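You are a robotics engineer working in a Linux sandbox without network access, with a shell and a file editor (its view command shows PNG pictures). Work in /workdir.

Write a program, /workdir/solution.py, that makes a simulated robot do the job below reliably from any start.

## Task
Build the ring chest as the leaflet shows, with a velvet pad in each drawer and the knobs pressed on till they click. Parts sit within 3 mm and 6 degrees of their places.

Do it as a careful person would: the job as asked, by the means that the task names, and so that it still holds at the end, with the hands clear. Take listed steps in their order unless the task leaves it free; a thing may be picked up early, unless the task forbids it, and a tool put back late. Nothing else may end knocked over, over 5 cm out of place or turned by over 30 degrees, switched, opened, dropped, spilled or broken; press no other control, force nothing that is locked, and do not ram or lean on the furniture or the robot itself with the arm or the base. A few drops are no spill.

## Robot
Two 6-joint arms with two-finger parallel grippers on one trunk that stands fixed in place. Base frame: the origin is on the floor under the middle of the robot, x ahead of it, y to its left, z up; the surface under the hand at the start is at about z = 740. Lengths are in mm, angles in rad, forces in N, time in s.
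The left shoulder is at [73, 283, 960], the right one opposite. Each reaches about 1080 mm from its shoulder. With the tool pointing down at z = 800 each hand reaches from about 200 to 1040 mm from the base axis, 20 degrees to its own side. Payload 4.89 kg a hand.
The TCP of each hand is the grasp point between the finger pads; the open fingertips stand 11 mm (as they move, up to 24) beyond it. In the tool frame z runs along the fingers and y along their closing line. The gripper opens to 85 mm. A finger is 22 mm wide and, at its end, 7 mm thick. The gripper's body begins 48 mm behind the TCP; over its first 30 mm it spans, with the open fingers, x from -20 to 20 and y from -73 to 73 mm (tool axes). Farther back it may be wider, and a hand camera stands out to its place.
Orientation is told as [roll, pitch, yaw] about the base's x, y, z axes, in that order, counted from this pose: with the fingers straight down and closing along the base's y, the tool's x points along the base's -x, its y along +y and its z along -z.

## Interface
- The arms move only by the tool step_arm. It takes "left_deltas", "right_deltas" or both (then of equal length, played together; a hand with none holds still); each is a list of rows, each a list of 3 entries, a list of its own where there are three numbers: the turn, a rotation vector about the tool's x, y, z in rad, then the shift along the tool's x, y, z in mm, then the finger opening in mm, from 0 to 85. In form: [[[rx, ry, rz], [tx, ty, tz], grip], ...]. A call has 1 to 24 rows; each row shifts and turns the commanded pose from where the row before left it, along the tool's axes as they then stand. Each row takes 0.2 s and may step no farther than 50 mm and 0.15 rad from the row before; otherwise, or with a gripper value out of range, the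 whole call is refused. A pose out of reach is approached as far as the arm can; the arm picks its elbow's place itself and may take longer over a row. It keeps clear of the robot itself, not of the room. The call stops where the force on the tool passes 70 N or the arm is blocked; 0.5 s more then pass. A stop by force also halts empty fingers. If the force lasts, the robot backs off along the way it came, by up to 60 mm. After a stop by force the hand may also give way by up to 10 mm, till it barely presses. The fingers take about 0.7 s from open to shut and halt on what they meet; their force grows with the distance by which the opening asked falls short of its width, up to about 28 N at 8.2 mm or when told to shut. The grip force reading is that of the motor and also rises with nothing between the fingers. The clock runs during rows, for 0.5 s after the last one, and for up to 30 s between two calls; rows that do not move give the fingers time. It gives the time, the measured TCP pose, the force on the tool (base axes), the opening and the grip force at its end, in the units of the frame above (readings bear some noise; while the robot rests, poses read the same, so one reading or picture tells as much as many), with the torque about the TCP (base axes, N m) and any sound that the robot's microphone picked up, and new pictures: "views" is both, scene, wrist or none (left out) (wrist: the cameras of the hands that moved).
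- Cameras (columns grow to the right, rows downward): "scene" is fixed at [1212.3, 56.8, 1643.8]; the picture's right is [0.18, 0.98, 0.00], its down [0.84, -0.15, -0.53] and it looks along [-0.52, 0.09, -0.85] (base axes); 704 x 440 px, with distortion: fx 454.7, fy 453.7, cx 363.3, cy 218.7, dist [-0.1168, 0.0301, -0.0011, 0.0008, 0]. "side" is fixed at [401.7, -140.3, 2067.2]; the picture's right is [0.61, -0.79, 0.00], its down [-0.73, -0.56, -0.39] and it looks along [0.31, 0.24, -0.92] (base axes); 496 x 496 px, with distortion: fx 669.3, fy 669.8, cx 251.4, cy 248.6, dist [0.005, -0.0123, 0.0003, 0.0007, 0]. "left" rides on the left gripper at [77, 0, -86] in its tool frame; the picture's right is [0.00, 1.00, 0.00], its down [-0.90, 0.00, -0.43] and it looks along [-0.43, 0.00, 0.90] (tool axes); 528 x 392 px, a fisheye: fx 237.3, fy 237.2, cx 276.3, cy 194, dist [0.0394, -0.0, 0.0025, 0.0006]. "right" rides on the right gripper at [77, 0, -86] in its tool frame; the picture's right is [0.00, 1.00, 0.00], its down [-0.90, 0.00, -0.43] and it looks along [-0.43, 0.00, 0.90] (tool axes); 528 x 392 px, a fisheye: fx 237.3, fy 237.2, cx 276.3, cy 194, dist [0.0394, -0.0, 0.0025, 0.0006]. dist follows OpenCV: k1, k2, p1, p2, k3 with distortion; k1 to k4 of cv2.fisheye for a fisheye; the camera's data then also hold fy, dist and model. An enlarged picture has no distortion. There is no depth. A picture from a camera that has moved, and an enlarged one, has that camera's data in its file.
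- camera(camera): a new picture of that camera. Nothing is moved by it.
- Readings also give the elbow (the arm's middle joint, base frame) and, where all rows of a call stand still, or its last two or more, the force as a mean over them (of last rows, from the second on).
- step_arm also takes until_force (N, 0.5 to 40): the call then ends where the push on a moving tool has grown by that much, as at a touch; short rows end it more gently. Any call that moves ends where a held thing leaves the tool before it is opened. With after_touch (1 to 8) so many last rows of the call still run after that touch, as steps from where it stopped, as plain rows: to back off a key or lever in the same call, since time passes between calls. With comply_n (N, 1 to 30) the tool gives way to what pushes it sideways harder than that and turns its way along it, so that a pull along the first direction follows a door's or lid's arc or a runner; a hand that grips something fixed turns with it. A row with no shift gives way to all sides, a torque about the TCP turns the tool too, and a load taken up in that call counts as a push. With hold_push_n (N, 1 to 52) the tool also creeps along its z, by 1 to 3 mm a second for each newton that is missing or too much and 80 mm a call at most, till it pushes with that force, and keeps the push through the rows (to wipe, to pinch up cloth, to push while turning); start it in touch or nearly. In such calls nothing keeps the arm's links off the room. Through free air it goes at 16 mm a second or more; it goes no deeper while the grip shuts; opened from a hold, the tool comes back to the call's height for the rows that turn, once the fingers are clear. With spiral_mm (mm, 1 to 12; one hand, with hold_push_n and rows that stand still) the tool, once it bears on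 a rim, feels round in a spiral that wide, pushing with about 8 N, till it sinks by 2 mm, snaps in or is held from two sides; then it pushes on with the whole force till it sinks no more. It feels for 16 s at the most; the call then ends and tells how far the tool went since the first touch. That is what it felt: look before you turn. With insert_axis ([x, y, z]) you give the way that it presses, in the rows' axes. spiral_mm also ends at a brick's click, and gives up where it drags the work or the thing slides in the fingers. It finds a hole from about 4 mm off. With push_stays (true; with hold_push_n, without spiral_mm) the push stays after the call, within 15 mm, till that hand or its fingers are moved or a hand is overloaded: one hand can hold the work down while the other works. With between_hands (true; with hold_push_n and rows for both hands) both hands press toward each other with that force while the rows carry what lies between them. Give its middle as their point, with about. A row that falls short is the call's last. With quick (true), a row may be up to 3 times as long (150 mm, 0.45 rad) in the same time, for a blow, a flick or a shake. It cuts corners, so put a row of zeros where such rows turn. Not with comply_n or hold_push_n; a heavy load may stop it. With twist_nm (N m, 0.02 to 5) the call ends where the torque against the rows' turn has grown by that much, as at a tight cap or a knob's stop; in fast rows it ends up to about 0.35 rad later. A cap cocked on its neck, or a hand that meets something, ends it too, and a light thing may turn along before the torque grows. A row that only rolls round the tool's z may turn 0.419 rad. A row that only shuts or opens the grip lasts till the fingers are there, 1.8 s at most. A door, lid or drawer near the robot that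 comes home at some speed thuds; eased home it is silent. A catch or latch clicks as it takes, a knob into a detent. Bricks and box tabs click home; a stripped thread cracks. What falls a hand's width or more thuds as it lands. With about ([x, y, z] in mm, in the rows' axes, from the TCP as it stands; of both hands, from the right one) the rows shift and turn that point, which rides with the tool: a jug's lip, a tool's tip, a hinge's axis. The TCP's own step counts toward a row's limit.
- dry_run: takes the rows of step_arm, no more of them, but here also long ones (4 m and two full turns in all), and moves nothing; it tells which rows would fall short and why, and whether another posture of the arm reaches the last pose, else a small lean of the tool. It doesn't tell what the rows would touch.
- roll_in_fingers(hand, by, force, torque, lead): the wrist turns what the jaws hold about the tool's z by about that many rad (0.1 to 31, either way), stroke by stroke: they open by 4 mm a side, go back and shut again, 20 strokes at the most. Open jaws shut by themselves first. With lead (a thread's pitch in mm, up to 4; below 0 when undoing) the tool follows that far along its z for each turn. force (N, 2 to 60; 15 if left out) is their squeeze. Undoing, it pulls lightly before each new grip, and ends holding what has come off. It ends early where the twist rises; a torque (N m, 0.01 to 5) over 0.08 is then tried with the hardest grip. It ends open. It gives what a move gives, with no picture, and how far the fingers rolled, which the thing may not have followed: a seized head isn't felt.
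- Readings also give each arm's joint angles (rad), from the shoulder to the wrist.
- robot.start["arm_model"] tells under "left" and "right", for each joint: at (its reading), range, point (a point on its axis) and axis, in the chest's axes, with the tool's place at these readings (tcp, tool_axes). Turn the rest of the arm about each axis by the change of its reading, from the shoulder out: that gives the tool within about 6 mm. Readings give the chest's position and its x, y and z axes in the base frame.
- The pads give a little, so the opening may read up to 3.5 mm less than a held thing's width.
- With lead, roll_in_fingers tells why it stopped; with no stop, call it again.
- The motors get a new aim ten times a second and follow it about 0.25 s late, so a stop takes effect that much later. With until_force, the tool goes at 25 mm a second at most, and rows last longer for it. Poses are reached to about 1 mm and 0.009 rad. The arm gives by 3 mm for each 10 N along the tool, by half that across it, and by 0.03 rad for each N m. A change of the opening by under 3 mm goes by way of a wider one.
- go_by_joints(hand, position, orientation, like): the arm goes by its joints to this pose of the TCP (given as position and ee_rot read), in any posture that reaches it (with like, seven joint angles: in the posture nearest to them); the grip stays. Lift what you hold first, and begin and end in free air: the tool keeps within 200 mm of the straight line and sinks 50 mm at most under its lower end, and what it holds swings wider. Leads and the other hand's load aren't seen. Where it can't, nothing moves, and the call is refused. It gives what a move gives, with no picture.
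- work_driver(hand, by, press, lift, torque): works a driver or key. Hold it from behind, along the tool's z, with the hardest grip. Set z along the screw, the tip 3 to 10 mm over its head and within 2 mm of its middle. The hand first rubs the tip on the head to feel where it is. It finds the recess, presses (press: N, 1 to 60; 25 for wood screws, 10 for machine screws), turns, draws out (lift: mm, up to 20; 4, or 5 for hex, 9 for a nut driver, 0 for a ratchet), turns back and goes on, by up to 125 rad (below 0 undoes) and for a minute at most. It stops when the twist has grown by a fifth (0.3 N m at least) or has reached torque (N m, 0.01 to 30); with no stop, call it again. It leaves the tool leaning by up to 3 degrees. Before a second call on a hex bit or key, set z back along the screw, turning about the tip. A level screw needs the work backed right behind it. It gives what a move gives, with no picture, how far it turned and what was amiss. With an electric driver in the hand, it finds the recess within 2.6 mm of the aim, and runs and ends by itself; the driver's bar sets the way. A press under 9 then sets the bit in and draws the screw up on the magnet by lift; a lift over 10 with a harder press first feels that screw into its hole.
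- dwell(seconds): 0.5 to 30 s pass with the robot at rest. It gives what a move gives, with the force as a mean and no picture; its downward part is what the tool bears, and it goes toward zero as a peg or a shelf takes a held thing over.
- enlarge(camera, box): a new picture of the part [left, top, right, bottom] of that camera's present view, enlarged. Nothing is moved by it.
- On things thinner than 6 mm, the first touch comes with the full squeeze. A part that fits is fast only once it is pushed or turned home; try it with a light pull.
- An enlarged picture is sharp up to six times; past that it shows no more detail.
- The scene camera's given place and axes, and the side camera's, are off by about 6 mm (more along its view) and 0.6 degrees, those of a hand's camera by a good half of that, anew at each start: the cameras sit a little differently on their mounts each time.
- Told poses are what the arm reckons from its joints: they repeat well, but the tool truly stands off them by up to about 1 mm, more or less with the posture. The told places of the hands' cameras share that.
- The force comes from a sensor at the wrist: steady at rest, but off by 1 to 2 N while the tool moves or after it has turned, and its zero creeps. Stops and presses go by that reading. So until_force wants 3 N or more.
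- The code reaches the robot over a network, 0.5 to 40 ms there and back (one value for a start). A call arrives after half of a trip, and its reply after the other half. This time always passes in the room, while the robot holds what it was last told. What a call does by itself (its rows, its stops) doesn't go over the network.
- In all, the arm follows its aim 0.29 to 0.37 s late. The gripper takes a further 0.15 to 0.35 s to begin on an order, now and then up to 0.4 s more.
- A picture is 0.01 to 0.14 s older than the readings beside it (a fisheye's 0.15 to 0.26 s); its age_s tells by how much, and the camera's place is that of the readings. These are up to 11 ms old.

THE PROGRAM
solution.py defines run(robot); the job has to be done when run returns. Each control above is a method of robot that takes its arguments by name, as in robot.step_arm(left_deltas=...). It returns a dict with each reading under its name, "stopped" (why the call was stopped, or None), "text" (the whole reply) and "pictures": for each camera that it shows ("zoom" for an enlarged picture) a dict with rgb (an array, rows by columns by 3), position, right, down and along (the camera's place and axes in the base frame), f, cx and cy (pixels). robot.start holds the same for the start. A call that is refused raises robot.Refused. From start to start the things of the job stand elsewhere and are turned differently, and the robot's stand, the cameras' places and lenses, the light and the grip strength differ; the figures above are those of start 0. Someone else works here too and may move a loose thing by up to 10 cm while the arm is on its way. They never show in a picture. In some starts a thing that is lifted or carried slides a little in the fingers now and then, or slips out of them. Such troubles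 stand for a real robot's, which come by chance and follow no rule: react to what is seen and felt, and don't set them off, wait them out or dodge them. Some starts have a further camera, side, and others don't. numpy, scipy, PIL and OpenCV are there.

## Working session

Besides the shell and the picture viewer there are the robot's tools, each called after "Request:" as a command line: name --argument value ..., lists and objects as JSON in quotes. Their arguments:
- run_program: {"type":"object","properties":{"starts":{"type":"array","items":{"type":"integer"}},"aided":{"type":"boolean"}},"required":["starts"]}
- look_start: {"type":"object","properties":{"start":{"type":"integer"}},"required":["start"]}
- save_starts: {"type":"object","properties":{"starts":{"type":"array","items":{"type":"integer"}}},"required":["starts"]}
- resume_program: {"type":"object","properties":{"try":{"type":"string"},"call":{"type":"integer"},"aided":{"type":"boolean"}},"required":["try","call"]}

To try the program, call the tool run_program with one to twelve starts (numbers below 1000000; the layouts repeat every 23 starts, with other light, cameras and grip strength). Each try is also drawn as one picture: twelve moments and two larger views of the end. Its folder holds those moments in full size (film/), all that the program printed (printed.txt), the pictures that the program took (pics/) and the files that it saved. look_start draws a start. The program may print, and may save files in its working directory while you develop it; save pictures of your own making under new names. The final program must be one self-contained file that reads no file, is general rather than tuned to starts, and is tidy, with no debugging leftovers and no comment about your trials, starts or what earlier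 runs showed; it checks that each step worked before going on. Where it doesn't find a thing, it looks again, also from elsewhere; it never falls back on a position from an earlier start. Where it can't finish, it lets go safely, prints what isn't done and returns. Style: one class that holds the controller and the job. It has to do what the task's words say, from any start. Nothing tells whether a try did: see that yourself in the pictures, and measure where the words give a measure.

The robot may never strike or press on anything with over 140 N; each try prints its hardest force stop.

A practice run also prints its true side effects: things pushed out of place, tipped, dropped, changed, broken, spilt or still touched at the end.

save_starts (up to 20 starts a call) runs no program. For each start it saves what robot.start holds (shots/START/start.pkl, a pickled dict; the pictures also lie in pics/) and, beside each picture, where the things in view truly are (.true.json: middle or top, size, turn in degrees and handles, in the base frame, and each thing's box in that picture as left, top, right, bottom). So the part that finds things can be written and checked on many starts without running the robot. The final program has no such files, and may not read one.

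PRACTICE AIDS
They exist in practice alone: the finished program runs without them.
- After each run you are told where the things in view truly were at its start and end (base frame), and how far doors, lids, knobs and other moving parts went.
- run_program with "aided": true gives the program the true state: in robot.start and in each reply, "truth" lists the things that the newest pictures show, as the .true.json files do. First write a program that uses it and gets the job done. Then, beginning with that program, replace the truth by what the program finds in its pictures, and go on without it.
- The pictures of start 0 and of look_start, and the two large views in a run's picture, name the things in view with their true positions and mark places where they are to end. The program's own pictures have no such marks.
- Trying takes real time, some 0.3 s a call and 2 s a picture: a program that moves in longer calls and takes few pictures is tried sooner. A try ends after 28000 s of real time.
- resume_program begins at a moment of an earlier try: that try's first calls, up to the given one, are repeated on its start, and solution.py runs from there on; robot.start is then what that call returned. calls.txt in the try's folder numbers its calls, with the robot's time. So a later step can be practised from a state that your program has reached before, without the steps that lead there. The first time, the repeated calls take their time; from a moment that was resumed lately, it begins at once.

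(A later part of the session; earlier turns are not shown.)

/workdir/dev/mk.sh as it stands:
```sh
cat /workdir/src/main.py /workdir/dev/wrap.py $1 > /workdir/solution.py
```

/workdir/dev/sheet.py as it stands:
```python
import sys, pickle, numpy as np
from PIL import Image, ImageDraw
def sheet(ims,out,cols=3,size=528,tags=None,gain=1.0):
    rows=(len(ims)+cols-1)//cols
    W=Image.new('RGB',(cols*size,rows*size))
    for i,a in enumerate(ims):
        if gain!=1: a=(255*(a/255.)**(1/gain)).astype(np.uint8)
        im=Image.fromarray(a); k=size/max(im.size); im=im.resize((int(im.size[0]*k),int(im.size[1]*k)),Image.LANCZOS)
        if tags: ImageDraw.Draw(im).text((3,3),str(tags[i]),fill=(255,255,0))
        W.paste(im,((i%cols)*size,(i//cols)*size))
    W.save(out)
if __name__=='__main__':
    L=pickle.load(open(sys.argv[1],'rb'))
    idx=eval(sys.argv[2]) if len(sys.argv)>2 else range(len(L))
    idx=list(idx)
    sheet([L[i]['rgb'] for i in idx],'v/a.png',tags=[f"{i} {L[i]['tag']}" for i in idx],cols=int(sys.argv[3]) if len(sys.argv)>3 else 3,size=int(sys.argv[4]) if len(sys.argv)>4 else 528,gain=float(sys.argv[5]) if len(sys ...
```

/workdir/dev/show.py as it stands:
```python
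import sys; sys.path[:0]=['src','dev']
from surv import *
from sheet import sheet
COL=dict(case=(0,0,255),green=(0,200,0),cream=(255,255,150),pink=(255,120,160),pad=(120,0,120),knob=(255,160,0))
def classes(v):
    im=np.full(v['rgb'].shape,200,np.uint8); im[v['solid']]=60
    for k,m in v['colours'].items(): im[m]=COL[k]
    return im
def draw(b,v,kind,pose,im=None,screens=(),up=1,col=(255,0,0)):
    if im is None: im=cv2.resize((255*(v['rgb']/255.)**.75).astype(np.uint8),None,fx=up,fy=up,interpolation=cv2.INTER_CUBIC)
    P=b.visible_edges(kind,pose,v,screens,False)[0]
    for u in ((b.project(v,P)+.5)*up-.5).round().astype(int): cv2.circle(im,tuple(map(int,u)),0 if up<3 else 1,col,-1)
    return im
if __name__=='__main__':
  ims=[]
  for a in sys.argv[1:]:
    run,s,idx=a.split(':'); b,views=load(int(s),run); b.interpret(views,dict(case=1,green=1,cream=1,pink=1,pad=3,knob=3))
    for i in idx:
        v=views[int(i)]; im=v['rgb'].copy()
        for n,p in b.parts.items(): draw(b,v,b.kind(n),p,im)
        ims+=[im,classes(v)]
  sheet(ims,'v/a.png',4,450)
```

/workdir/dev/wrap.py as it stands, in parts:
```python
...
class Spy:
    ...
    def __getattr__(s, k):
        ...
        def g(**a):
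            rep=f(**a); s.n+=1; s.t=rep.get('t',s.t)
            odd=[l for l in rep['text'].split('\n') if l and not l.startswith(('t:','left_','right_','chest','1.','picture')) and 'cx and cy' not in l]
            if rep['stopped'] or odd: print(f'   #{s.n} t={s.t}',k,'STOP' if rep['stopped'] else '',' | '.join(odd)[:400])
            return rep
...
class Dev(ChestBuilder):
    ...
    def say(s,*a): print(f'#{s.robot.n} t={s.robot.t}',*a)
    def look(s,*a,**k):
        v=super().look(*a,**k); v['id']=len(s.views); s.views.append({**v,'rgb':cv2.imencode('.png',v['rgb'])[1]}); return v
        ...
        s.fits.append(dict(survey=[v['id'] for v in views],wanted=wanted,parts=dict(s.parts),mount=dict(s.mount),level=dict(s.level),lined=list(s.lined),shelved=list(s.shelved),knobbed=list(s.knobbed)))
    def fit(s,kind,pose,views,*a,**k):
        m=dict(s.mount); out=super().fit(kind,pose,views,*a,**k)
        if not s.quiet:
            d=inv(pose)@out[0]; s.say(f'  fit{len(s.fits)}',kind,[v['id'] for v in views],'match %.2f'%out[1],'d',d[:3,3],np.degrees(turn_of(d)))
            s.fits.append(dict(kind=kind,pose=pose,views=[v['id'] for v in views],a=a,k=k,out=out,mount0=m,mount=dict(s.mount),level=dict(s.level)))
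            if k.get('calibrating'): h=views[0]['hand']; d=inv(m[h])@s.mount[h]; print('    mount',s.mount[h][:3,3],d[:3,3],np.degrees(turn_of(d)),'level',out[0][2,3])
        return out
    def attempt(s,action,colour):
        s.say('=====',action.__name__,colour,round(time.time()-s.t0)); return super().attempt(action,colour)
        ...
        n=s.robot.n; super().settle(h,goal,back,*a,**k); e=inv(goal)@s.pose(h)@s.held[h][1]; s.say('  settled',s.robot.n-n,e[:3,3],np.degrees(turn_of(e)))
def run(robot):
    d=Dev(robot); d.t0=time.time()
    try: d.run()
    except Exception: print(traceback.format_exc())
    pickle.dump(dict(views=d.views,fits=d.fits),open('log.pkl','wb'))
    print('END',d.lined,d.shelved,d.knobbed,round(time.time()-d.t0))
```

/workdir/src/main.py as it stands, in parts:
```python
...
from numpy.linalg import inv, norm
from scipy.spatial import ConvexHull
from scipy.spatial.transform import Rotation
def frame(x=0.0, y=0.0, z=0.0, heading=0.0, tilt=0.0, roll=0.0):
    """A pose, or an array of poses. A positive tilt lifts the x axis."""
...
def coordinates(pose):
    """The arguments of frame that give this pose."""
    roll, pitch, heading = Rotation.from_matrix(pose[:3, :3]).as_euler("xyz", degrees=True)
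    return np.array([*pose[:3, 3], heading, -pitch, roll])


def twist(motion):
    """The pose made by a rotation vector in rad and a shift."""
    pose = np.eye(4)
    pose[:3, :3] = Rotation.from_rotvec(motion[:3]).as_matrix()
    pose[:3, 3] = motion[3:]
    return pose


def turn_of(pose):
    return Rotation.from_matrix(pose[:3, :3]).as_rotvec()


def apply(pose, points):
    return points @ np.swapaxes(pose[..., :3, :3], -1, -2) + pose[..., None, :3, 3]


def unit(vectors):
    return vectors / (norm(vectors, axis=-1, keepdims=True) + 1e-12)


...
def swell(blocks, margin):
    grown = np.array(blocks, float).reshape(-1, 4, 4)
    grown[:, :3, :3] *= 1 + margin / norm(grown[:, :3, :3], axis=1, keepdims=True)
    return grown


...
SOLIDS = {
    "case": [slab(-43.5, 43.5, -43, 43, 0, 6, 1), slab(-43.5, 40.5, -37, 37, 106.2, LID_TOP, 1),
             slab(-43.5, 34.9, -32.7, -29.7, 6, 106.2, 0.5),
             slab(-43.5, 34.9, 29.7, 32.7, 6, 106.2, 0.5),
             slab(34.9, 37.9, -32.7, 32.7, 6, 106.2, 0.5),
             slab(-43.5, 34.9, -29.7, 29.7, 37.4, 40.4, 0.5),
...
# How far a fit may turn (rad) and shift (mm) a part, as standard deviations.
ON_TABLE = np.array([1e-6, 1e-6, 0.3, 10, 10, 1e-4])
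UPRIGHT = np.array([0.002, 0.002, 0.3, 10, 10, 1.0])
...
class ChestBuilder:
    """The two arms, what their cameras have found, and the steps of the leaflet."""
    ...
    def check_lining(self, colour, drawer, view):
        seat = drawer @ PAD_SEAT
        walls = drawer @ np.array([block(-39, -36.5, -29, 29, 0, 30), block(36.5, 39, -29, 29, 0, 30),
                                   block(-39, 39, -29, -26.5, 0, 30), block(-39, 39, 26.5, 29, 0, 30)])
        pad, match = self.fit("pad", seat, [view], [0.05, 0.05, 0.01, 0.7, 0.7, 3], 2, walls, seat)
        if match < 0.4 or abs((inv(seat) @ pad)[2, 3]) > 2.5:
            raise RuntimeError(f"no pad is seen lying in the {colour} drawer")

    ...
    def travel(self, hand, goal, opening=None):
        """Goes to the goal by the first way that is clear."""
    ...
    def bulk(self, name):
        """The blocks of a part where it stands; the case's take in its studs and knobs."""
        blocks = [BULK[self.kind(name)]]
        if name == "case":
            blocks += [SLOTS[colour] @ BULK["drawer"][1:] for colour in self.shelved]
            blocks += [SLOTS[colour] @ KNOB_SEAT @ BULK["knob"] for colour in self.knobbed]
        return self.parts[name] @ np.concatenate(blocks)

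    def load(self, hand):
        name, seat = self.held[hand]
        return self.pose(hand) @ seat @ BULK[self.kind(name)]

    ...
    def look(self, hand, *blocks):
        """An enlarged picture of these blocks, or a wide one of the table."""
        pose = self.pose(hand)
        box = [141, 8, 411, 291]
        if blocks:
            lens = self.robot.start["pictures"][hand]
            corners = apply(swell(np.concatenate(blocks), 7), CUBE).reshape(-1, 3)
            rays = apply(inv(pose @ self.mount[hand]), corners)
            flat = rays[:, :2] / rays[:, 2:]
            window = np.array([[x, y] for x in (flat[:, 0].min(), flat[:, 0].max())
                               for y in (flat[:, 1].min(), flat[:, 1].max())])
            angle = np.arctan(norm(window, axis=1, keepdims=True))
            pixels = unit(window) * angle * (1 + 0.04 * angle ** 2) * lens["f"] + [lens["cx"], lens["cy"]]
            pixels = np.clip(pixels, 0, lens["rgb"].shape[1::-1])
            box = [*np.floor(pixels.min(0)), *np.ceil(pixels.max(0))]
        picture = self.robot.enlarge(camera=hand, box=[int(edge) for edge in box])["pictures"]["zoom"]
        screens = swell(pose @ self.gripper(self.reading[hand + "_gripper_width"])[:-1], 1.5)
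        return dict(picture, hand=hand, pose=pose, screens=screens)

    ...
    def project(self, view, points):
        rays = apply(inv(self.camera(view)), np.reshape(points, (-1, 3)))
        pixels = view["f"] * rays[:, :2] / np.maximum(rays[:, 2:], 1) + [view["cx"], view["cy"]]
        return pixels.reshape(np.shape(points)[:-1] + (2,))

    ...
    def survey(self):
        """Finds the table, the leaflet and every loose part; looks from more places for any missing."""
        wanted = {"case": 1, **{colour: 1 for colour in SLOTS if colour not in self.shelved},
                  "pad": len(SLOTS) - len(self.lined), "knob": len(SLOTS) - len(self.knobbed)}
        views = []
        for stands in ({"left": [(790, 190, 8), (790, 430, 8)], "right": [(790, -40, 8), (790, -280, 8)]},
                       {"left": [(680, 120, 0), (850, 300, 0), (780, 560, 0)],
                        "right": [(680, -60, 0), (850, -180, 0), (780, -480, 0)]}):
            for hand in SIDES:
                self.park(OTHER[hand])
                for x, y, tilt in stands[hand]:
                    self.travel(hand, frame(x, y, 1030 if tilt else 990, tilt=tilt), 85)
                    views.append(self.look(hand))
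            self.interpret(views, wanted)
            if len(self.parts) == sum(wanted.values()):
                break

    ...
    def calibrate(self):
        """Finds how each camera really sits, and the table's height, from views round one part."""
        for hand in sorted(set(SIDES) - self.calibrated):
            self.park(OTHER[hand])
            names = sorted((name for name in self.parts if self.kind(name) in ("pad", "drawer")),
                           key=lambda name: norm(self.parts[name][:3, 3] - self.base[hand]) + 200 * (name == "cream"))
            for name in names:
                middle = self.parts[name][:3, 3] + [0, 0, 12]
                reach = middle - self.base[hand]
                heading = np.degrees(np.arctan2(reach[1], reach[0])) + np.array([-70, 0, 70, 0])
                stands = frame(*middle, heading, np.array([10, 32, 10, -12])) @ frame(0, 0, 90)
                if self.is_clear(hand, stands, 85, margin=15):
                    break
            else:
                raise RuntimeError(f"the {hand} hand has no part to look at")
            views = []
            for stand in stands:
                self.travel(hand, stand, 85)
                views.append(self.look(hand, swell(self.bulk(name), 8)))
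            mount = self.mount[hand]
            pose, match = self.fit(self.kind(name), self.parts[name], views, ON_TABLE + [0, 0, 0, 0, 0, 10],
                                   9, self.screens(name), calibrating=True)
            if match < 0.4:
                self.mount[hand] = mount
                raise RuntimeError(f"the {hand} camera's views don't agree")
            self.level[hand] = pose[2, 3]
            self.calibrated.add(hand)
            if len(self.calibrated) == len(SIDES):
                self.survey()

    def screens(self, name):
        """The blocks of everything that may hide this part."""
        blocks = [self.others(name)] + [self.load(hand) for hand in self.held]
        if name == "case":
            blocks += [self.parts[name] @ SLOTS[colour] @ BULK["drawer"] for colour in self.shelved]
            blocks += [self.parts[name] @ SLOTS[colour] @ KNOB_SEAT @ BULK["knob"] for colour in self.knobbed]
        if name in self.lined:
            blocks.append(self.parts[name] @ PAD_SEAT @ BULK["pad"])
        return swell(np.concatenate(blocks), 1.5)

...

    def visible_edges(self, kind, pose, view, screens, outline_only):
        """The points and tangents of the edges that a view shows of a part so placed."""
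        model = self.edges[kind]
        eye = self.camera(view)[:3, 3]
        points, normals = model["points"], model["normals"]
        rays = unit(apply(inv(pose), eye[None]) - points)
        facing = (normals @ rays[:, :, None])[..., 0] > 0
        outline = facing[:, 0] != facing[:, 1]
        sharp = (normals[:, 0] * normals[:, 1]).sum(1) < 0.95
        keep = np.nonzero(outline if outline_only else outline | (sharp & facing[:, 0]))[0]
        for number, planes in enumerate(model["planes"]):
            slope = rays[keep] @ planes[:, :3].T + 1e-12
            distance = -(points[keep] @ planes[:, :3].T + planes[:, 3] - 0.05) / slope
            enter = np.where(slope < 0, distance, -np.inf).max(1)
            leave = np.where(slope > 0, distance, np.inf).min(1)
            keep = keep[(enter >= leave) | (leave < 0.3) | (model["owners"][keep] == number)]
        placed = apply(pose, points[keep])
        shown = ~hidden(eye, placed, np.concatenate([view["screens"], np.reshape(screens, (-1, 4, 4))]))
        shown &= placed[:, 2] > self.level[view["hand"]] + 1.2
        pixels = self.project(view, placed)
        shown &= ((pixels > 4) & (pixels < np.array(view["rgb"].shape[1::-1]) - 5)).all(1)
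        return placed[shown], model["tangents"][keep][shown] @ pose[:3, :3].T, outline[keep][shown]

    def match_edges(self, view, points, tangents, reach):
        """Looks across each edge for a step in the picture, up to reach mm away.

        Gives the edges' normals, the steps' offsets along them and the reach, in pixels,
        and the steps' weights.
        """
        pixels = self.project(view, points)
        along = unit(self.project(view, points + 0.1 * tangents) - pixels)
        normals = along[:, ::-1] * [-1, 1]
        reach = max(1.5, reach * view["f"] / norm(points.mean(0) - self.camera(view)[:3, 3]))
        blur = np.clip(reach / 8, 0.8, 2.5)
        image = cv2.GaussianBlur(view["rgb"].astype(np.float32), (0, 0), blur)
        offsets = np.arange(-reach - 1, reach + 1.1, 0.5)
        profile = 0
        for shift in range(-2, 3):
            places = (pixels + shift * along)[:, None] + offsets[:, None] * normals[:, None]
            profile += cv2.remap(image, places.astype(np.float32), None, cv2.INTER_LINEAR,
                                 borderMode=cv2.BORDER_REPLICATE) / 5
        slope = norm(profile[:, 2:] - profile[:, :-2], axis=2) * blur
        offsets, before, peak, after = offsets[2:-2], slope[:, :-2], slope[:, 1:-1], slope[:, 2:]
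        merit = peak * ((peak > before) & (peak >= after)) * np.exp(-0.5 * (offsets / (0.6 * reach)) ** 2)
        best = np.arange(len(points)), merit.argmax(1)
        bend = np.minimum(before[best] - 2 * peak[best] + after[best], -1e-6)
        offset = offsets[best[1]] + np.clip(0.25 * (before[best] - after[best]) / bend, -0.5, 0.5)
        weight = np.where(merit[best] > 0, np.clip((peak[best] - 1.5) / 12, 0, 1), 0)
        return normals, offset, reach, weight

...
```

Request:
run_program --starts '[1]'

```text
start 1: the program ran to its end; ended at 192 s after 93 calls; force stops 0; side effects: none; picture: runs/011_start1/film.png
truly, at the start (base frame, mm): ring chest case middle [892.0, 157.0, 796.0], turned -70.0 degrees; ring drawer middle [720.0, 341.0, 755.0], turned -98.0 degrees; velvet ring pad middle [739.0, -205.0, 751.0], turned -67.0 degrees; ring drawer middle [854.0, 477.0, 755.0], turned -72.0 degrees; velvet ring pad middle [715.0, 98.0, 751.0], turned 60.0 degrees; ring drawer middle [905.0, 275.0, 755.0], turned -120.0 degrees; velvet ring pad middle [854.0, -140.0, 751.0], turned 60.0 degrees; brass drawer knob middle [791.0, 174.0, 748.0], turned 42.0 degrees; brass drawer knob middle [788.0, 8.0, 748.0], turned -64.0 degrees; brass drawer knob middle [709.0, -22.0, 748.0], turned 53.0 degrees
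truly, at the end (base frame, mm): ring chest case middle [892.0, 157.0, 796.0], turned -70.0 degrees; ring drawer middle [720.0, 341.0, 755.0], turned -98.0 degrees; velvet ring pad middle [739.0, -205.0, 751.0], turned -67.0 degrees; ring drawer middle [854.0, 477.0, 755.0], turned -72.0 degrees; velvet ring pad middle [715.0, 98.0, 751.0], turned 60.0 degrees; ring drawer middle [905.0, 275.0, 755.0], turned -120.0 degrees; velvet ring pad middle [854.0, -140.0, 751.0], turned 60.0 degrees; brass drawer knob middle [791.0, 174.0, 748.0], turned 42.0 degrees; brass drawer knob middle [788.0, 8.0, 748.0], turned -64.0 degrees; brass drawer knob middle [709.0, -22.0, 748.0], turned 53.0 degrees
 z of: [3.142, -2.793]
   #70 t=140.8 step_arm  left joints allow a turn about the tool's z of: [2.793, -3.142]
   #72 t=143.3 step_arm  left joints allow a turn about the tool's z of: [2.443, -3.491]
   #73 t=147.4 step_arm  right joints allow a turn about the tool's z of: [2.618, -3.316]
   #75 t=150.2 step_arm  right joints allow a turn about the tool's z of: [2.967, -2.967]
#76 t=150.2 survey [28, 29, 30, 31] case(888,157,20) green(718,341,-8) cream(853,478,20) pink(906,274,-32) pad 0(852,-140,-31) pad 1(708,98,-31) pad 2(737,-203,22) knob 0(789,175,-0) knob 1(710,-19,1) knob 2(783,6,0) min 0.78
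#76 t=150.2 pick left pad 1 [708.38  98.09 772.49 -30.8    0.     0.  ]
   #77 t=155.3 step_arm  right joints allow a turn about the tool's z of: [3.491, -2.443]
   #78 t=159.2 step_arm  left joints allow a turn about the tool's z of: [2.793, -3.316]
#79 t=159.2   fit8 pad [32] match 0.18 d [-2.84  1.31 -0.  ] [ 0.   -0.   -0.08]
Trouble: the pad 1 isn't where it was seen
   #80 t=163.2 step_arm  left joints allow a turn about the tool's z of: [2.443, -3.491]
   #81 t=166.5 step_arm  left joints allow a turn about the tool's z of: [3.142, -2.793]
   #83 t=169.3 step_arm  left joints allow a turn about the tool's z of: [2.793, -3.142]
   #85 t=171.8 step_arm  left joints allow a turn about the tool's z of: [2.443, -3.491]
   #86 t=175.9 step_arm  right joints allow a turn about the tool's z of: [2.618, -3.316]
   #88 t=178.7 step_arm  right joints allow a turn about the tool's z of: [2.967, -2.967]
#89 t=178.7 survey [33, 34, 35, 36] case(888,157,20) green(718,341,-10) cream(854,478,17) pink(906,273,-31) pad 0(851,-140,-31) pad 1(708,99,-31) pad 2(736,-203,22) knob 0(789,175,-0) knob 1(709,-19,0) knob 2(787,9,0) min 0.80
#89 t=178.7 pick left pad 1 [708.41  98.53 772.49 -30.81   0.     0.  ]
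   #90 t=183.8 step_arm  right joints allow a turn about the tool's z of: [3.491, -2.443]
   #91 t=187.8 step_arm  left joints allow a turn about the tool's z of: [2.793, -3.316]
#92 t=187.8   fit10 pad [37] match 0.18 d [-2.44  1.33 -0.  ] [ 0.    0.   -0.19]
Trouble: the pad 1 isn't where it was seen
   #93 t=191.8 step_arm  left joints allow a turn about the tool's z of: [2.443, -3.491]
Not done: the pad in the green drawer; the green drawer in the case; the pad in the cream drawer; the cream drawer in the case; the pad in the pink drawer; the pink drawer in the case; the knob on the green drawer; the knob on the cream drawer; the knob on the pink drawer
END [] [] [] 191
```

```bash
cd /workdir; sed -i "s/'picture'))/'picture','left joints','right joints'))/" dev/wrap.py; grep -v "joints allow" runs/011_start1/printed.txt | head -30 | cut -c1-250; cat > dev/rep.py <<'E'
import sys,pickle; sys.path[:0]=['src','dev']
from main import *
from show import draw,classes
from sheet import sheet
np.set_printoptions(precision=2,suppress=True,linewidth=160)
class R: Refused=ZeroDivisionError
def openrun(d):
    import glob
    d=glob.glob(f'runs/{d}')[0]; L=pickle.load(open(d+'/log.pkl','rb'))
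    for v in L['views']: v['rgb']=cv2.imdecode(v['rgb'],1)
    r=R(); r.start=pickle.load(open('shots/0/start.pkl','rb')); b=ChestBuilder(r); b.scores={}
    return b,L['views'],L['fits']
def screens_of(f):
    return f['a'][2] if len(f['a'])>2 else f['k'].get('screens',())
def refit(b,V,f):
    b.mount=dict(f['mount0']); b.level=dict(f['level']); return b.fit(f['kind'],f['pose'],[V[i] for i in f['views']],*f['a'],**f['k'])
if __name__=='__main__':
    b,V,F=openrun(sys.argv[1]); ims=[]; tags=[]; args=sys.argv[2:]; again='re' in args
    up=2
    for a in args:
        if a=='re': continue
        if a[0]=='v': ims.append((255*(V[int(a[1:])]['rgb']/255.)**.75).astype(np.uint8)); tags.append(a); continue
        f=F[int(a)]; b.mount=dict(f['mount']); b.level=dict(f['level']); out=f['out']
        if again: out=refit(b,V,f); print(a,out[1],(inv(f['out'][0])@out[0])[:3,3])
        for i in f['views']: ims.append(draw(b,V[i],f['kind'],out[0],screens=screens_of(f),up=up)); tags.append(f"fit{a} v{i} {out[1]:.2f}")
    n=len(ims); sheet(ims,'v/a.png',min(n,2 if n<5 else 3 if n<10 else 4),{1:1056,2:800,3:700,4:700}.get(n,528 if n<10 else 400),tags)
E
python3 dev/rep.py '011*' 1 2 4
```

```text
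#0 t=0 ===== line_drawer green 0
#10 t=17.5 survey [0, 1, 2, 3] case(894,161,20) green(727,345,-8) cream(859,482,18) pink(911,278,-31) pad 0(851,-141,-30) pad 1(737,-206,23) pad 2(716,102,-31) knob 0(795,179,1) knob 1(707,-22,2) knob 2(786,6,1) min 0.85
#19 t=36.9   fit1 drawer [4, 5, 6, 7] match 0.31 d [-3.98 -3.21 -0.14] [-0.    0.   -0.72]
    mount [-78.07  -5.92  94.32] [-5.82  2.34 -6.21] [0.84 0.14 0.96] level 739.8555397179734
Trouble: the left camera's views don't agree
#29 t=55.6 survey [8, 9, 10, 11] case(894,161,20) green(727,345,-8) cream(859,482,18) pink(911,277,-30) pad 0(851,-142,-30) pad 1(737,-206,23) pad 2(716,102,-31) knob 0(795,177,2) knob 1(706,-22,-1) knob 2(786,4,-1) min 0.86
#38 t=75.2   fit3 drawer [12, 13, 14, 15] match 0.33 d [-2.84 -3.89  0.78] [-0.    0.    2.84]
    mount [-77.6   -8.    93.35] [-7.91  2.34 -5.14] [ 0.48  0.83 -2.34] level 740.7803018811456
Trouble: the left camera's views don't agree
#48 t=93.9 survey [16, 17, 18, 19] case(894,161,20) green(724,345,-8) cream(858,482,18) pink(910,278,-30) pad 0(850,-141,-30) pad 1(737,-205,23) pad 2(716,102,-31) knob 0(793,178,1) knob 1(708,-22,-2) knob 2(790,11,0) min 0.86
#57 t=113.5   fit5 drawer [20, 21, 22, 23] match 0.42 d [-1.27 -3.54 -0.51] [-0.   0.  -0.3]
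    mount [-77.66  -7.17  93.87] [-7.07  2.51 -5.63] [0.97 0.35 0.65] level 739.4932372844036
#66 t=130.9   fit6 pad [24, 25, 26, 27] match 0.72 d [1.99 0.63 0.08] [ 0.    0.   -0.79]
    mount [-77.37   2.98  87.86] [ 2.68  0.7  -1.84] [-0.25 -0.26  0.6 ] level 740.0781895721593
#76 t=150.2 survey [28, 29, 30, 31] case(888,157,20) green(718,341,-8) cream(853,478,20) pink(906,274,-32) pad 0(852,-140,-31) pad 1(708,98,-31) pad 2(737,-203,22) knob 0(789,175,-0) knob 1(710,-19,1) knob 2(783,6,0) min 0.78
#76 t=150.2 pick left pad 1 [708.38  98.09 772.49 -30.8    0.     0.  ]
#79 t=159.2   fit8 pad [32] match 0.18 d [-2.84  1.31 -0.  ] [ 0.   -0.   -0.08]
Trouble: the pad 1 isn't where it was seen
#89 t=178.7 survey [33, 34, 35, 36] case(888,157,20) green(718,341,-10) cream(854,478,17) pink(906,273,-31) pad 0(851,-140,-31) pad 1(708,99,-31) pad 2(736,-203,22) knob 0(789,175,-0) knob 1(709,-19,0) knob 2(787,9,0) min 0.80
#89 t=178.7 pick left pad 1 [708.41  98.53 772.49 -30.81   0.     0.  ]
#92 t=187.8   fit10 pad [37] match 0.18 d [-2.44  1.33 -0.  ] [ 0.    0.   -0.19]
Trouble: the pad 1 isn't where it was seen
Not done: the pad in the green drawer; the green drawer in the case; the pad in the cream drawer; the cream drawer in the case; the pad in the pink drawer; the pink drawer in the case; the knob on the green drawer; the knob on the cream drawer; the k
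END [] [] [] 191Traceback (most recent call last):
  File "/workdir/dev/rep.py", line 23, in <module>
    f=F[int(a)]; b.mount=dict(f['mount']); b.level=dict(f['level']); out=f['out']
                                                                         ~^^^^^^^
KeyError: 'out'
```

View /workdir/v/a.png

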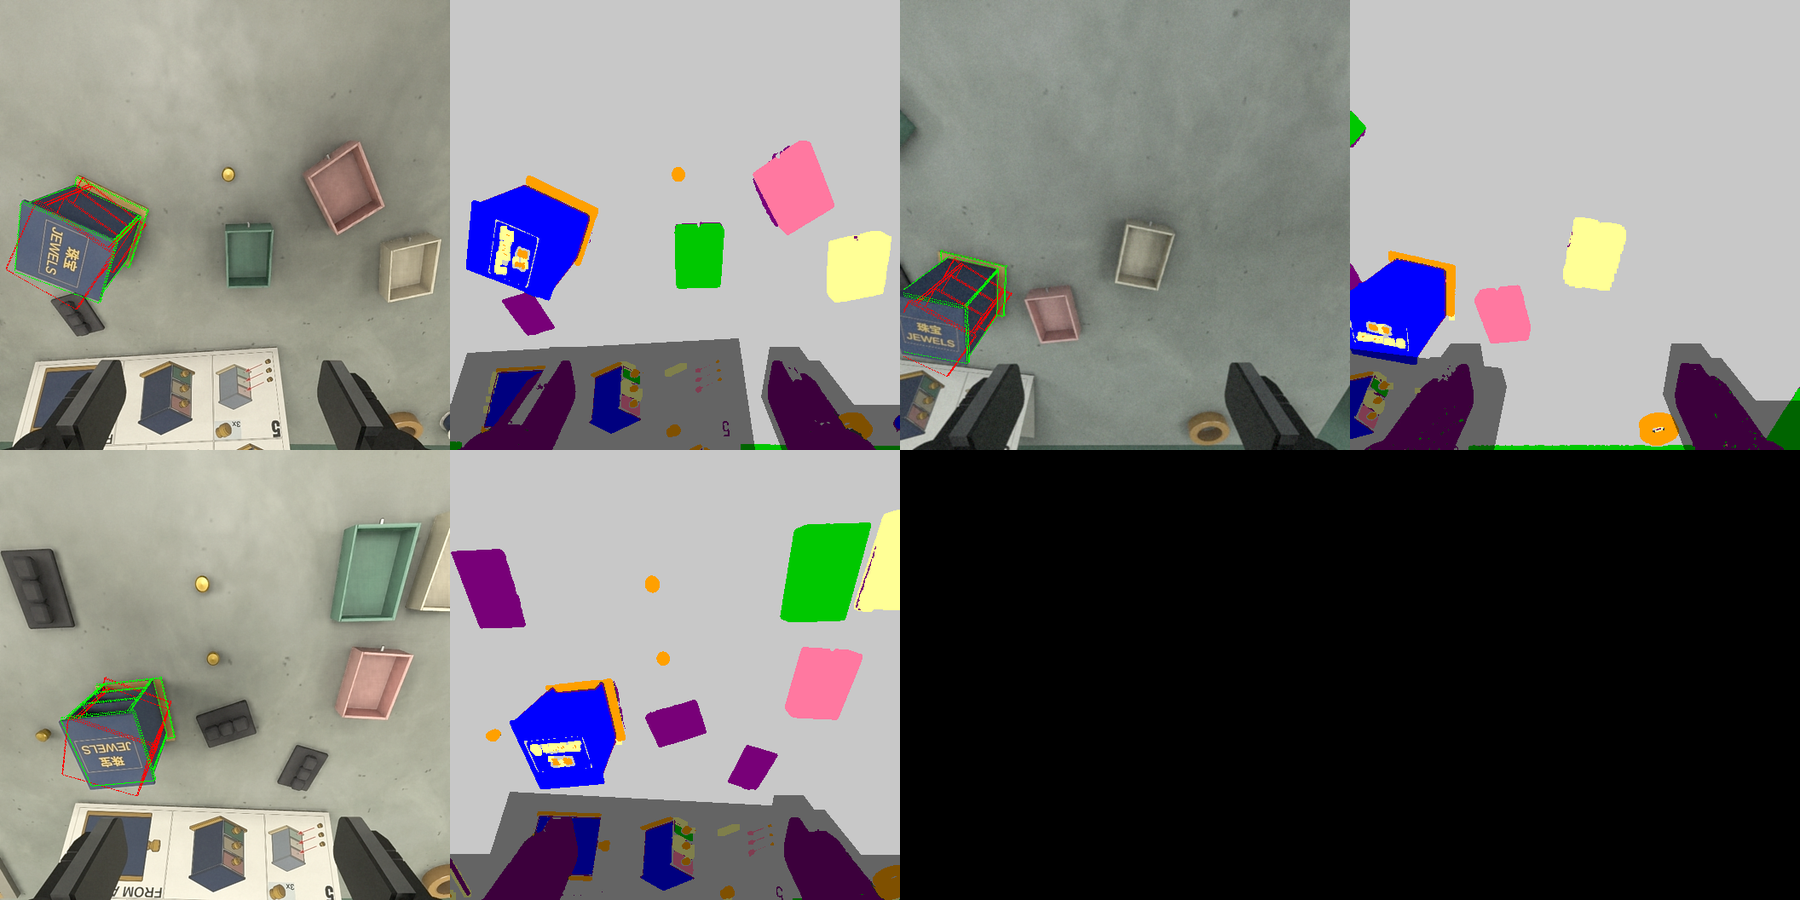

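```bash
cd /workdir; python3 dev/rep.py '011*' 1 6 8
```

```text
(no output)
```

View /workdir/v/a.png

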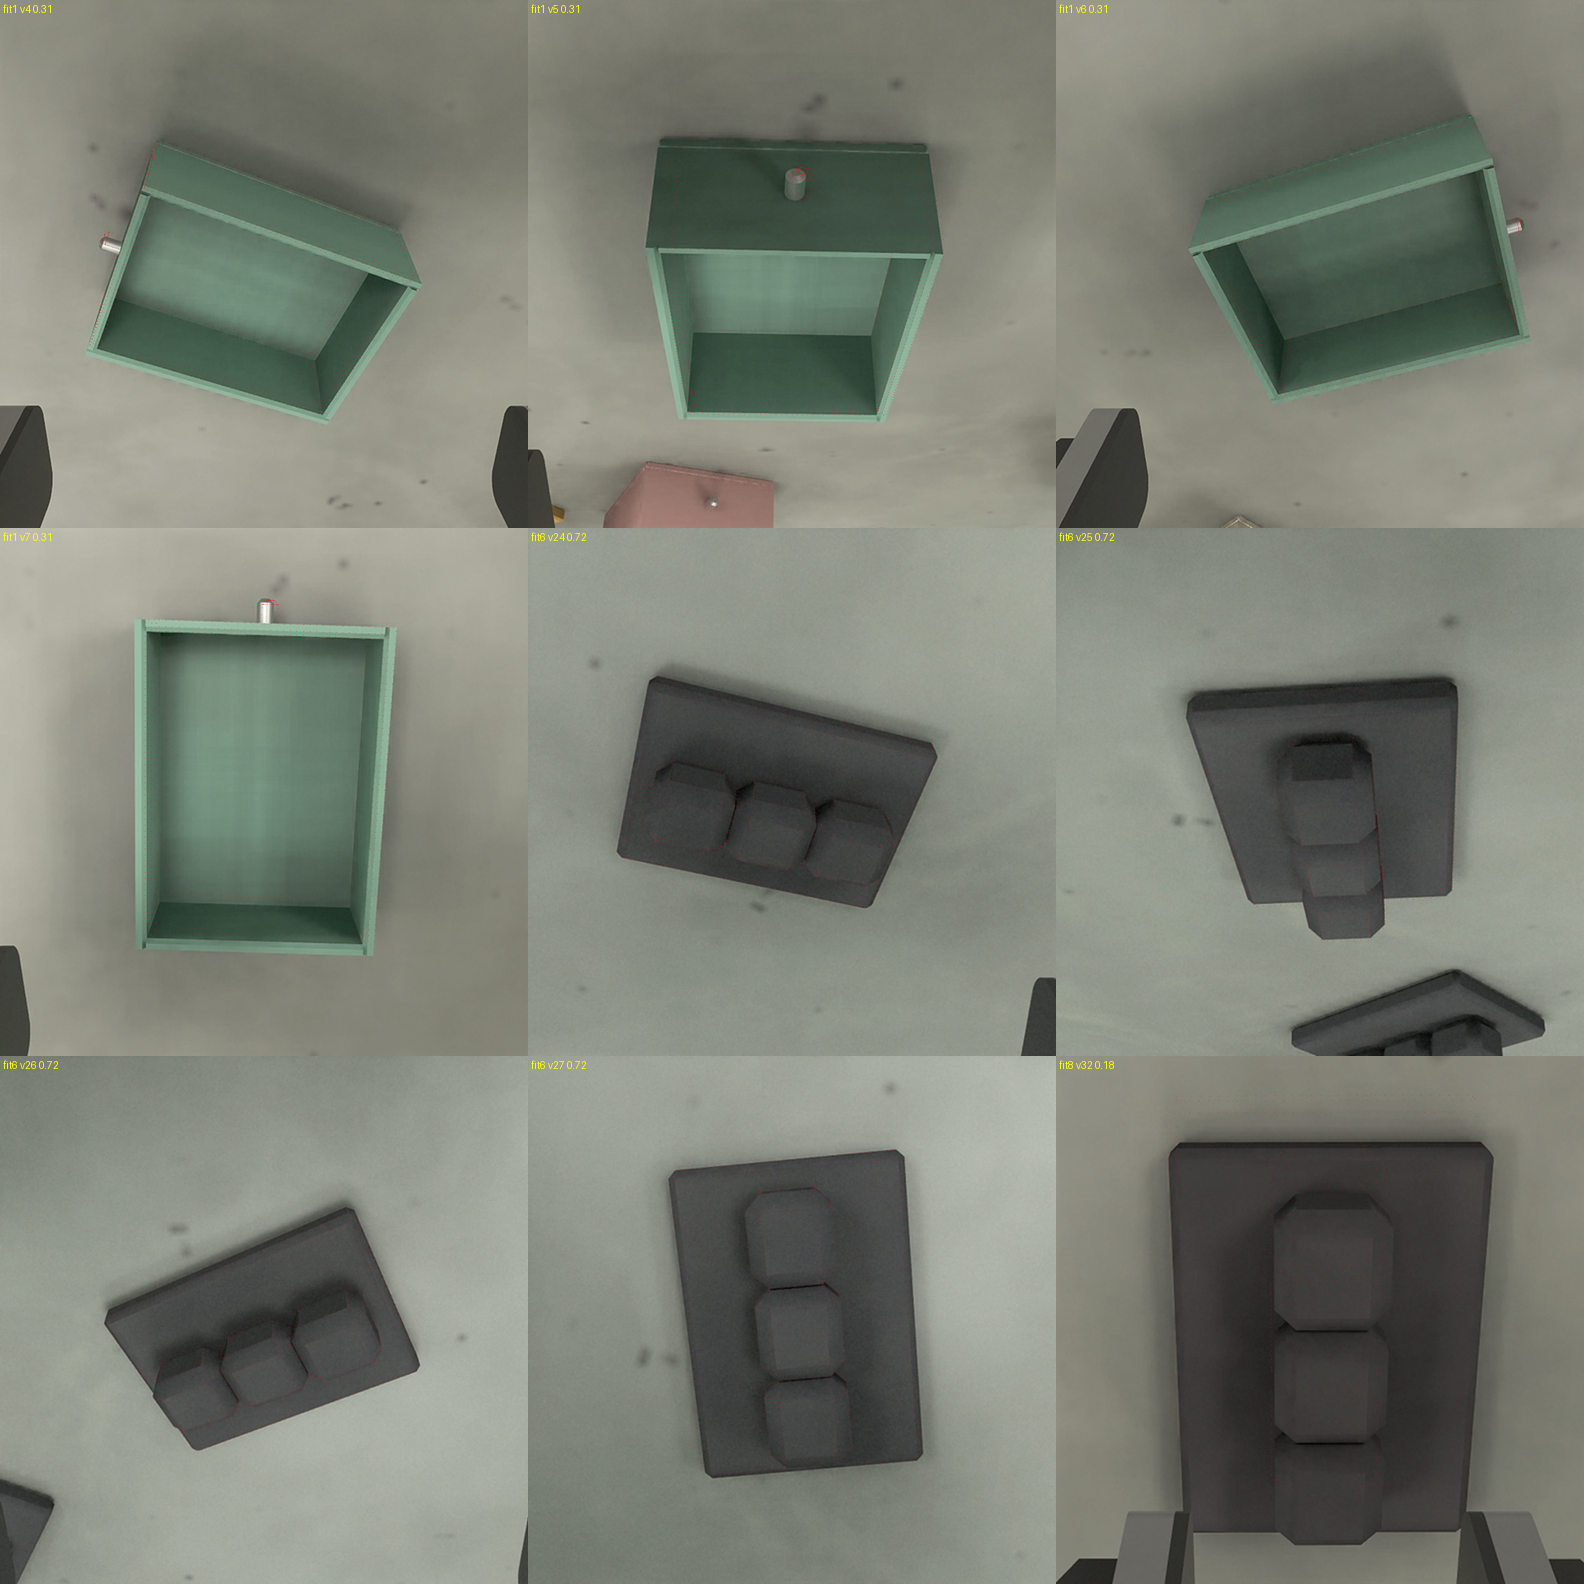

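```bash
cd /workdir; cat > /tmp/ed.py <<'E'
class Ed:
    def __init__(s,f='/workdir/src/main.py'): s.f=f; s.s=open(f).read()
    def rep(s,a,b):
        assert a in s.s,a
        s.s=s.s.replace(a,b)
    def cut(s,a,b,new):
        i=s.s.index(a); j=s.s.index(b,i); s.s=s.s[:i]+new+s.s[j:]
    def save(s): open(s.f,'w').write(s.s)
E
cp /tmp/ed.py dev/ed.py; python3 - <<'E'
import sys; sys.path.insert(0,'dev')
from ed import Ed
e=Ed()
e.cut('    def match_edges(','def run(robot)','''    def scan_edges(self, view, points, tangents, pivot, reach):
        """Measures how steep the picture is across each edge, up to reach pixels to each side.

        Also gives how far each edge moves across itself as the part moves about the pivot.
        """
        pixels = self.project(view, points)
        along = unit(self.project(view, points + 0.1 * tangents) - pixels)
        normals = along[:, ::-1] * [-1, 1]
        offsets = np.arange(-2 * reach - 2, 2 * reach + 3) / 2
        image = cv2.GaussianBlur(view["rgb"].astype(np.float32), (0, 0), 0.8)
        profile = 0
        for shift in range(-2, 3):
            places = (pixels + shift * along)[:, None] + offsets[:, None] * normals[:, None]
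            profile += cv2.remap(image, places.astype(np.float32), None, cv2.INTER_LINEAR,
                                 borderMode=cv2.BORDER_REPLICATE) / 5
        steepness = norm(profile[:, 3:-1] - profile[:, 1:-3], axis=2)
        camera = self.camera(view)
        rays = apply(inv(camera), points)
        push = np.c_[normals, -(normals * rays[:, :2]).sum(1) / rays[:, 2]] * view["f"] / rays[:, 2:]
        push = push @ camera[:3, :3].T @ pivot[:3, :3]
        return steepness, np.c_[np.cross(apply(inv(pivot), points), push), push]

    def fit(self, kind, pose, view, freedom, reach, screens=(), pivot=None):
        """Fits a part's edges to a view, from up to reach mm away.

        The freedom is counted in the pivot's axes. Gives the pose and the share of its
        outline that lies on edges of the picture.
        """
        pivot = frame(*pose[:3, 3]) if pivot is None else pivot
        moved, match = np.zeros(6), 0.0
        for stage, span in enumerate((reach, 0.7, 0.5, 0.4, 0.3, 0.3)):
            points, tangents, outline = self.visible_edges(kind, pose, view, screens)
            if outline.sum() < 12:
                return pose, 0.0
            scale = view["f"] / norm(points.mean(0) - self.camera(view)[:3, 3])
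            pixels = max(span * scale, 1.5)
            steepness, slopes = self.scan_edges(view, points, tangents, pivot, int(1.5 * pixels) + 1)
            if stage == 0:
                change = self.search(steepness, slopes, np.array(freedom), pixels)
            else:
                offsets, weights = self.peaks(steepness, pixels)
                match = np.mean(((weights > 0.1) & (abs(offsets) < pixels))[outline])
                prior, change = np.array(freedom) ** -2.0, np.zeros(6)
                for _ in range(5):
                    trust = weights / (1 + (3 * (offsets - slopes @ change) / pixels) ** 2) / pixels
                    change = np.linalg.solve(slopes.T * trust @ slopes + np.diag(prior),
                                             slopes.T * trust @ offsets - prior * moved)
            moved += change
            pose = pivot @ twist(change) @ inv(pivot) @ pose
        return pose, match

    @staticmethod
    def search(steepness, slopes, freedom, reach):
        """The motion that lays most edges on steps of the picture, found by narrowing trials."""
        some = np.linspace(0, len(slopes) - 1, min(len(slopes), 300)).astype(int)
        response, slopes = np.clip((steepness[some] - 2) / 20, 0, 1), slopes[some]
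        middle = response.shape[1] // 2
        spread = np.minimum(freedom, 0.35 * reach / np.sqrt((slopes ** 2).mean(0) + 1e-9))
        dice = np.random.default_rng(0)
        best = np.zeros((1, 6))
        for share in (1, 0.5, 0.25, 0.12, 0.06, 0.03):
            trials = np.vstack([best, dice.choice(best, 2500) + dice.normal(size=(2500, 6)) * spread * share])
            blurred = gaussian_filter1d(response, max(0.25 * share * reach, 1), axis=1)
            columns = (2 * trials @ slopes.T + middle).round().astype(int).clip(0, 2 * middle)
            merit = blurred[np.arange(len(slopes)), columns].mean(1)
            merit *= np.exp(-0.01 * ((trials / freedom) ** 2).sum(1))
            best = trials[np.argsort(-merit)[:40]]
        return best[0]

    @staticmethod
    def peaks(steepness, reach):
        """For each edge, the offset in pixels of the plainest step near it, and a weight."""
        before, peak, after = steepness[:, :-2], steepness[:, 1:-1], steepness[:, 2:]
        offsets = (np.arange(peak.shape[1]) - peak.shape[1] // 2) / 2
        merit = peak * ((peak > before) & (peak >= after)) * np.exp(-0.5 * (offsets / (0.6 * reach)) ** 2)
        best = np.arange(len(peak)), merit.argmax(1)
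        bend = np.minimum(before[best] - 2 * peak[best] + after[best], -1e-6)
        nudge = np.clip(0.25 * (before[best] - after[best]) / bend, -0.5, 0.5)
        return offsets[best[1]] + nudge, np.clip((peak[best] - 1.5) / 15, 0, 1) * (merit[best] > 0)


''')
e.rep('from scipy.spatial import ConvexHull','from scipy.ndimage import gaussian_filter1d\nfrom scipy.optimize import least_squares\nfrom scipy.spatial import ConvexHull')
e.rep('screens, outline_only):','screens):'); e.rep('outline if outline_only else outline |','outline |')
e.rep(', [view],',', view,')
e.cut('            views = []\n            for stand in stands:','            self.calibrated.add','''            views = []
            for stand in stands:
                self.travel(hand, stand, 85)
                views.append(self.look(hand, swell(self.bulk(name), 8)))
            self.solve_mount(hand, name, views)
''')
e.rep('''    def screens(self''','''    def solve_mount(self, hand, name, views):
        kind, told = self.kind(name), self.mount[hand]
        corners = np.vstack(SOLIDS[kind])[::3]
        seen = []
        for view in views:
            pose, match = self.fit(kind, self.parts[name], view, LOOSE, 14, self.screens(name))
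            pose, match = self.fit(kind, pose, view, LOOSE, 2, self.screens(name))
            if match < 0.4:
                raise RuntimeError(f"the {name} isn't where it was seen")
            rays = apply(inv(self.camera(view)) @ pose, corners)
            seen.append(rays[:, :2] / rays[:, 2:])

        def misfit(values):
            camera, part = told @ twist(values[:6]), frame(*values[6:])
            rays = apply(inv(np.array([view["pose"] for view in views]) @ camera) @ part, corners)
            return 180 * (rays[..., :2] / rays[..., 2:] - seen).ravel()

        answer = least_squares(misfit, np.r_[np.zeros(6), coordinates(self.parts[name])[:4]], x_scale="jac")
        self.rms = answer.fun.std()
        if answer.fun.std() > 0.4:
            raise RuntimeError(f"the {hand} camera's views don't agree")
        self.mount[hand], self.level[hand] = told @ twist(answer.x[:6]), answer.x[8]

    def screens(self''')
e.rep('ON_TABLE = np.array([1e-6, 1e-6, 0.3, 10, 10, 1e-4])','LOOSE = np.array([0.01, 0.01, 0.1, 10, 10, 10])\nON_TABLE = np.array([1e-6, 1e-6, 0.3, 10, 10, 0.3])')
e.save()
e=Ed('dev/wrap.py')
e.rep("def fit(s,kind,pose,views,*a,**k):\n        m=dict(s.mount); out=super().fit(kind,pose,views,*a,**k)","def fit(s,kind,pose,view,*a,**k):\n        m=dict(s.mount); out=super().fit(kind,pose,view,*a,**k); views=[view]")
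e.cut("            if k.get('calibrating')","        return out","")
e.rep("    def attempt(","    def solve_mount(s,h,n,v):\n        m=s.mount[h]; super().solve_mount(h,n,v); d=inv(m)@s.mount[h]; s.say('  mount',s.mount[h][:3,3],d[:3,3],np.degrees(turn_of(d)),'level %.2f rms %.3f'%(s.level[h],s.rms))\n    def attempt(")
e.save()
e=Ed('dev/rep.py'); e.rep("[V[i] for i in f['views']]","V[f['views'][0]]"); e.save()
e=Ed('dev/show.py'); e.rep("screens,False)","screens)"); e.rep("0 if up<3 else 1","0 if up<2 else 2"); e.save()
E
cat > /tmp/t.py <<'E'
import sys,time; sys.path[:0]=['src','dev']
from rep import *
b,V,F=openrun('011*')
o=b.fit
def fit(*a,**k):
    t=time.time(); r=o(*a,**k); print('   %.2f %.2fs'%(r[1],time.time()-t),coordinates(r[0])); return r
b.fit=fit
for i in (1,3,5,6):
    f=F[i]; b.mount=dict(f['mount0']); n='green' if i<6 else 'pad 0'; b.parts={n:f['pose']}; h=V[f['views'][0]]['hand']; m=b.mount[h]
    try: b.solve_mount(h,n,[V[j] for j in f['views']])
    except RuntimeError as e: print(e)
    d=inv(m)@b.mount[h]; print(b.mount[h][:3,3],d[:3,3],np.degrees(turn_of(d)),b.level[h],b.rms)
E
python3 /tmp/t.py
```

```text
   0.95 0.13s [728.3  341.48 741.62  -8.25  -0.17  -0.3 ]
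   0.95 0.08s [728.3  341.48 741.62  -8.25  -0.18  -0.3 ]
   0.85 0.12s [723.87 345.61 741.28  -8.36   0.32  -0.16]
   0.85 0.07s [723.87 345.61 741.28  -8.36   0.32  -0.17]
   0.90 0.10s [719.2  343.69 741.58  -8.24   0.32   0.21]
   0.90 0.07s [719.21 343.69 741.58  -8.24   0.33   0.22]
   0.94 0.11s [724.84 345.46 741.04  -8.08   0.25  -0.31]
   0.94 0.08s [724.84 345.46 741.03  -8.08   0.26  -0.33]
[-77.1   -6.46  86.82] [-6.36 -0.02  0.97] [ 0.39  0.43 -0.28] 739.9136706710703 0.11524249878876423
   0.97 0.11s [728.29 341.31 741.32  -8.16  -0.02  -0.37]
   0.97 0.09s [728.29 341.31 741.32  -8.16  -0.01  -0.37]
   0.82 0.13s [723.85 345.71 741.63  -8.32   0.32  -0.13]
   0.82 0.08s [723.85 345.71 741.63  -8.32   0.32  -0.14]
   0.91 0.11s [718.96 343.68 741.35  -8.2    0.22   0.16]
   0.91 0.07s [718.96 343.69 741.34  -8.2    0.23   0.17]
   0.93 0.11s [725.01 345.76 741.29  -8.1    0.21  -0.3 ]
   0.93 0.07s [725.01 345.76 741.29  -8.1    0.22  -0.31]
[-77.57  -5.89  86.66] [-5.78 -0.52  0.91] [ 0.25  0.21 -0.12] 739.9753516502799 0.058597901487972004
   0.96 0.11s [728.18 341.33 741.73  -8.29  -0.14  -0.36]
   0.96 0.07s [728.18 341.32 741.72  -8.29  -0.14  -0.37]
   0.82 0.13s [723.87 345.76 741.71  -8.25   0.39  -0.11]
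   0.82 0.07s [723.87 345.76 741.71  -8.25   0.39  -0.12]
   0.93 0.11s [718.9  343.67 741.49  -8.13   0.24   0.18]
   0.93 0.07s [718.9  343.67 741.48  -8.13   0.25   0.19]
   0.94 0.10s [725.   345.79 740.97  -8.05   0.23  -0.31]
   0.94 0.07s [725.   345.78 740.97  -8.05   0.23  -0.33]
[-77.48  -6.14  86.71] [-6.04 -0.41  0.91] [ 0.32  0.28 -0.11] 739.9582479977373 0.05676440218728896
   0.76 0.11s [ 736.75 -204.88  737.77   22.72   -0.24    0.13]
   0.76 0.06s [ 736.74 -204.87  737.78   22.71   -0.27    0.16]
   0.90 0.10s [ 739.53 -205.72  737.48   22.68   -0.39   -0.15]
   0.90 0.06s [ 739.53 -205.72  737.49   22.68   -0.39   -0.15]
   0.70 0.11s [ 740.15 -204.67  738.56   22.88   -0.36   -0.17]
   0.70 0.06s [ 740.15 -204.71  738.59   22.88   -0.42   -0.25]
   0.86 0.11s [ 737.83 -205.98  738.     22.88   -0.43   -0.09]
   0.86 0.06s [ 737.83 -205.98  738.02   22.88   -0.46   -0.1 ]
[-77.84   2.31  86.9 ] [ 2.01 -0.15 -1.18] [-0.41 -0.05  0.28] 739.5616360495866 0.10541838798190367
```

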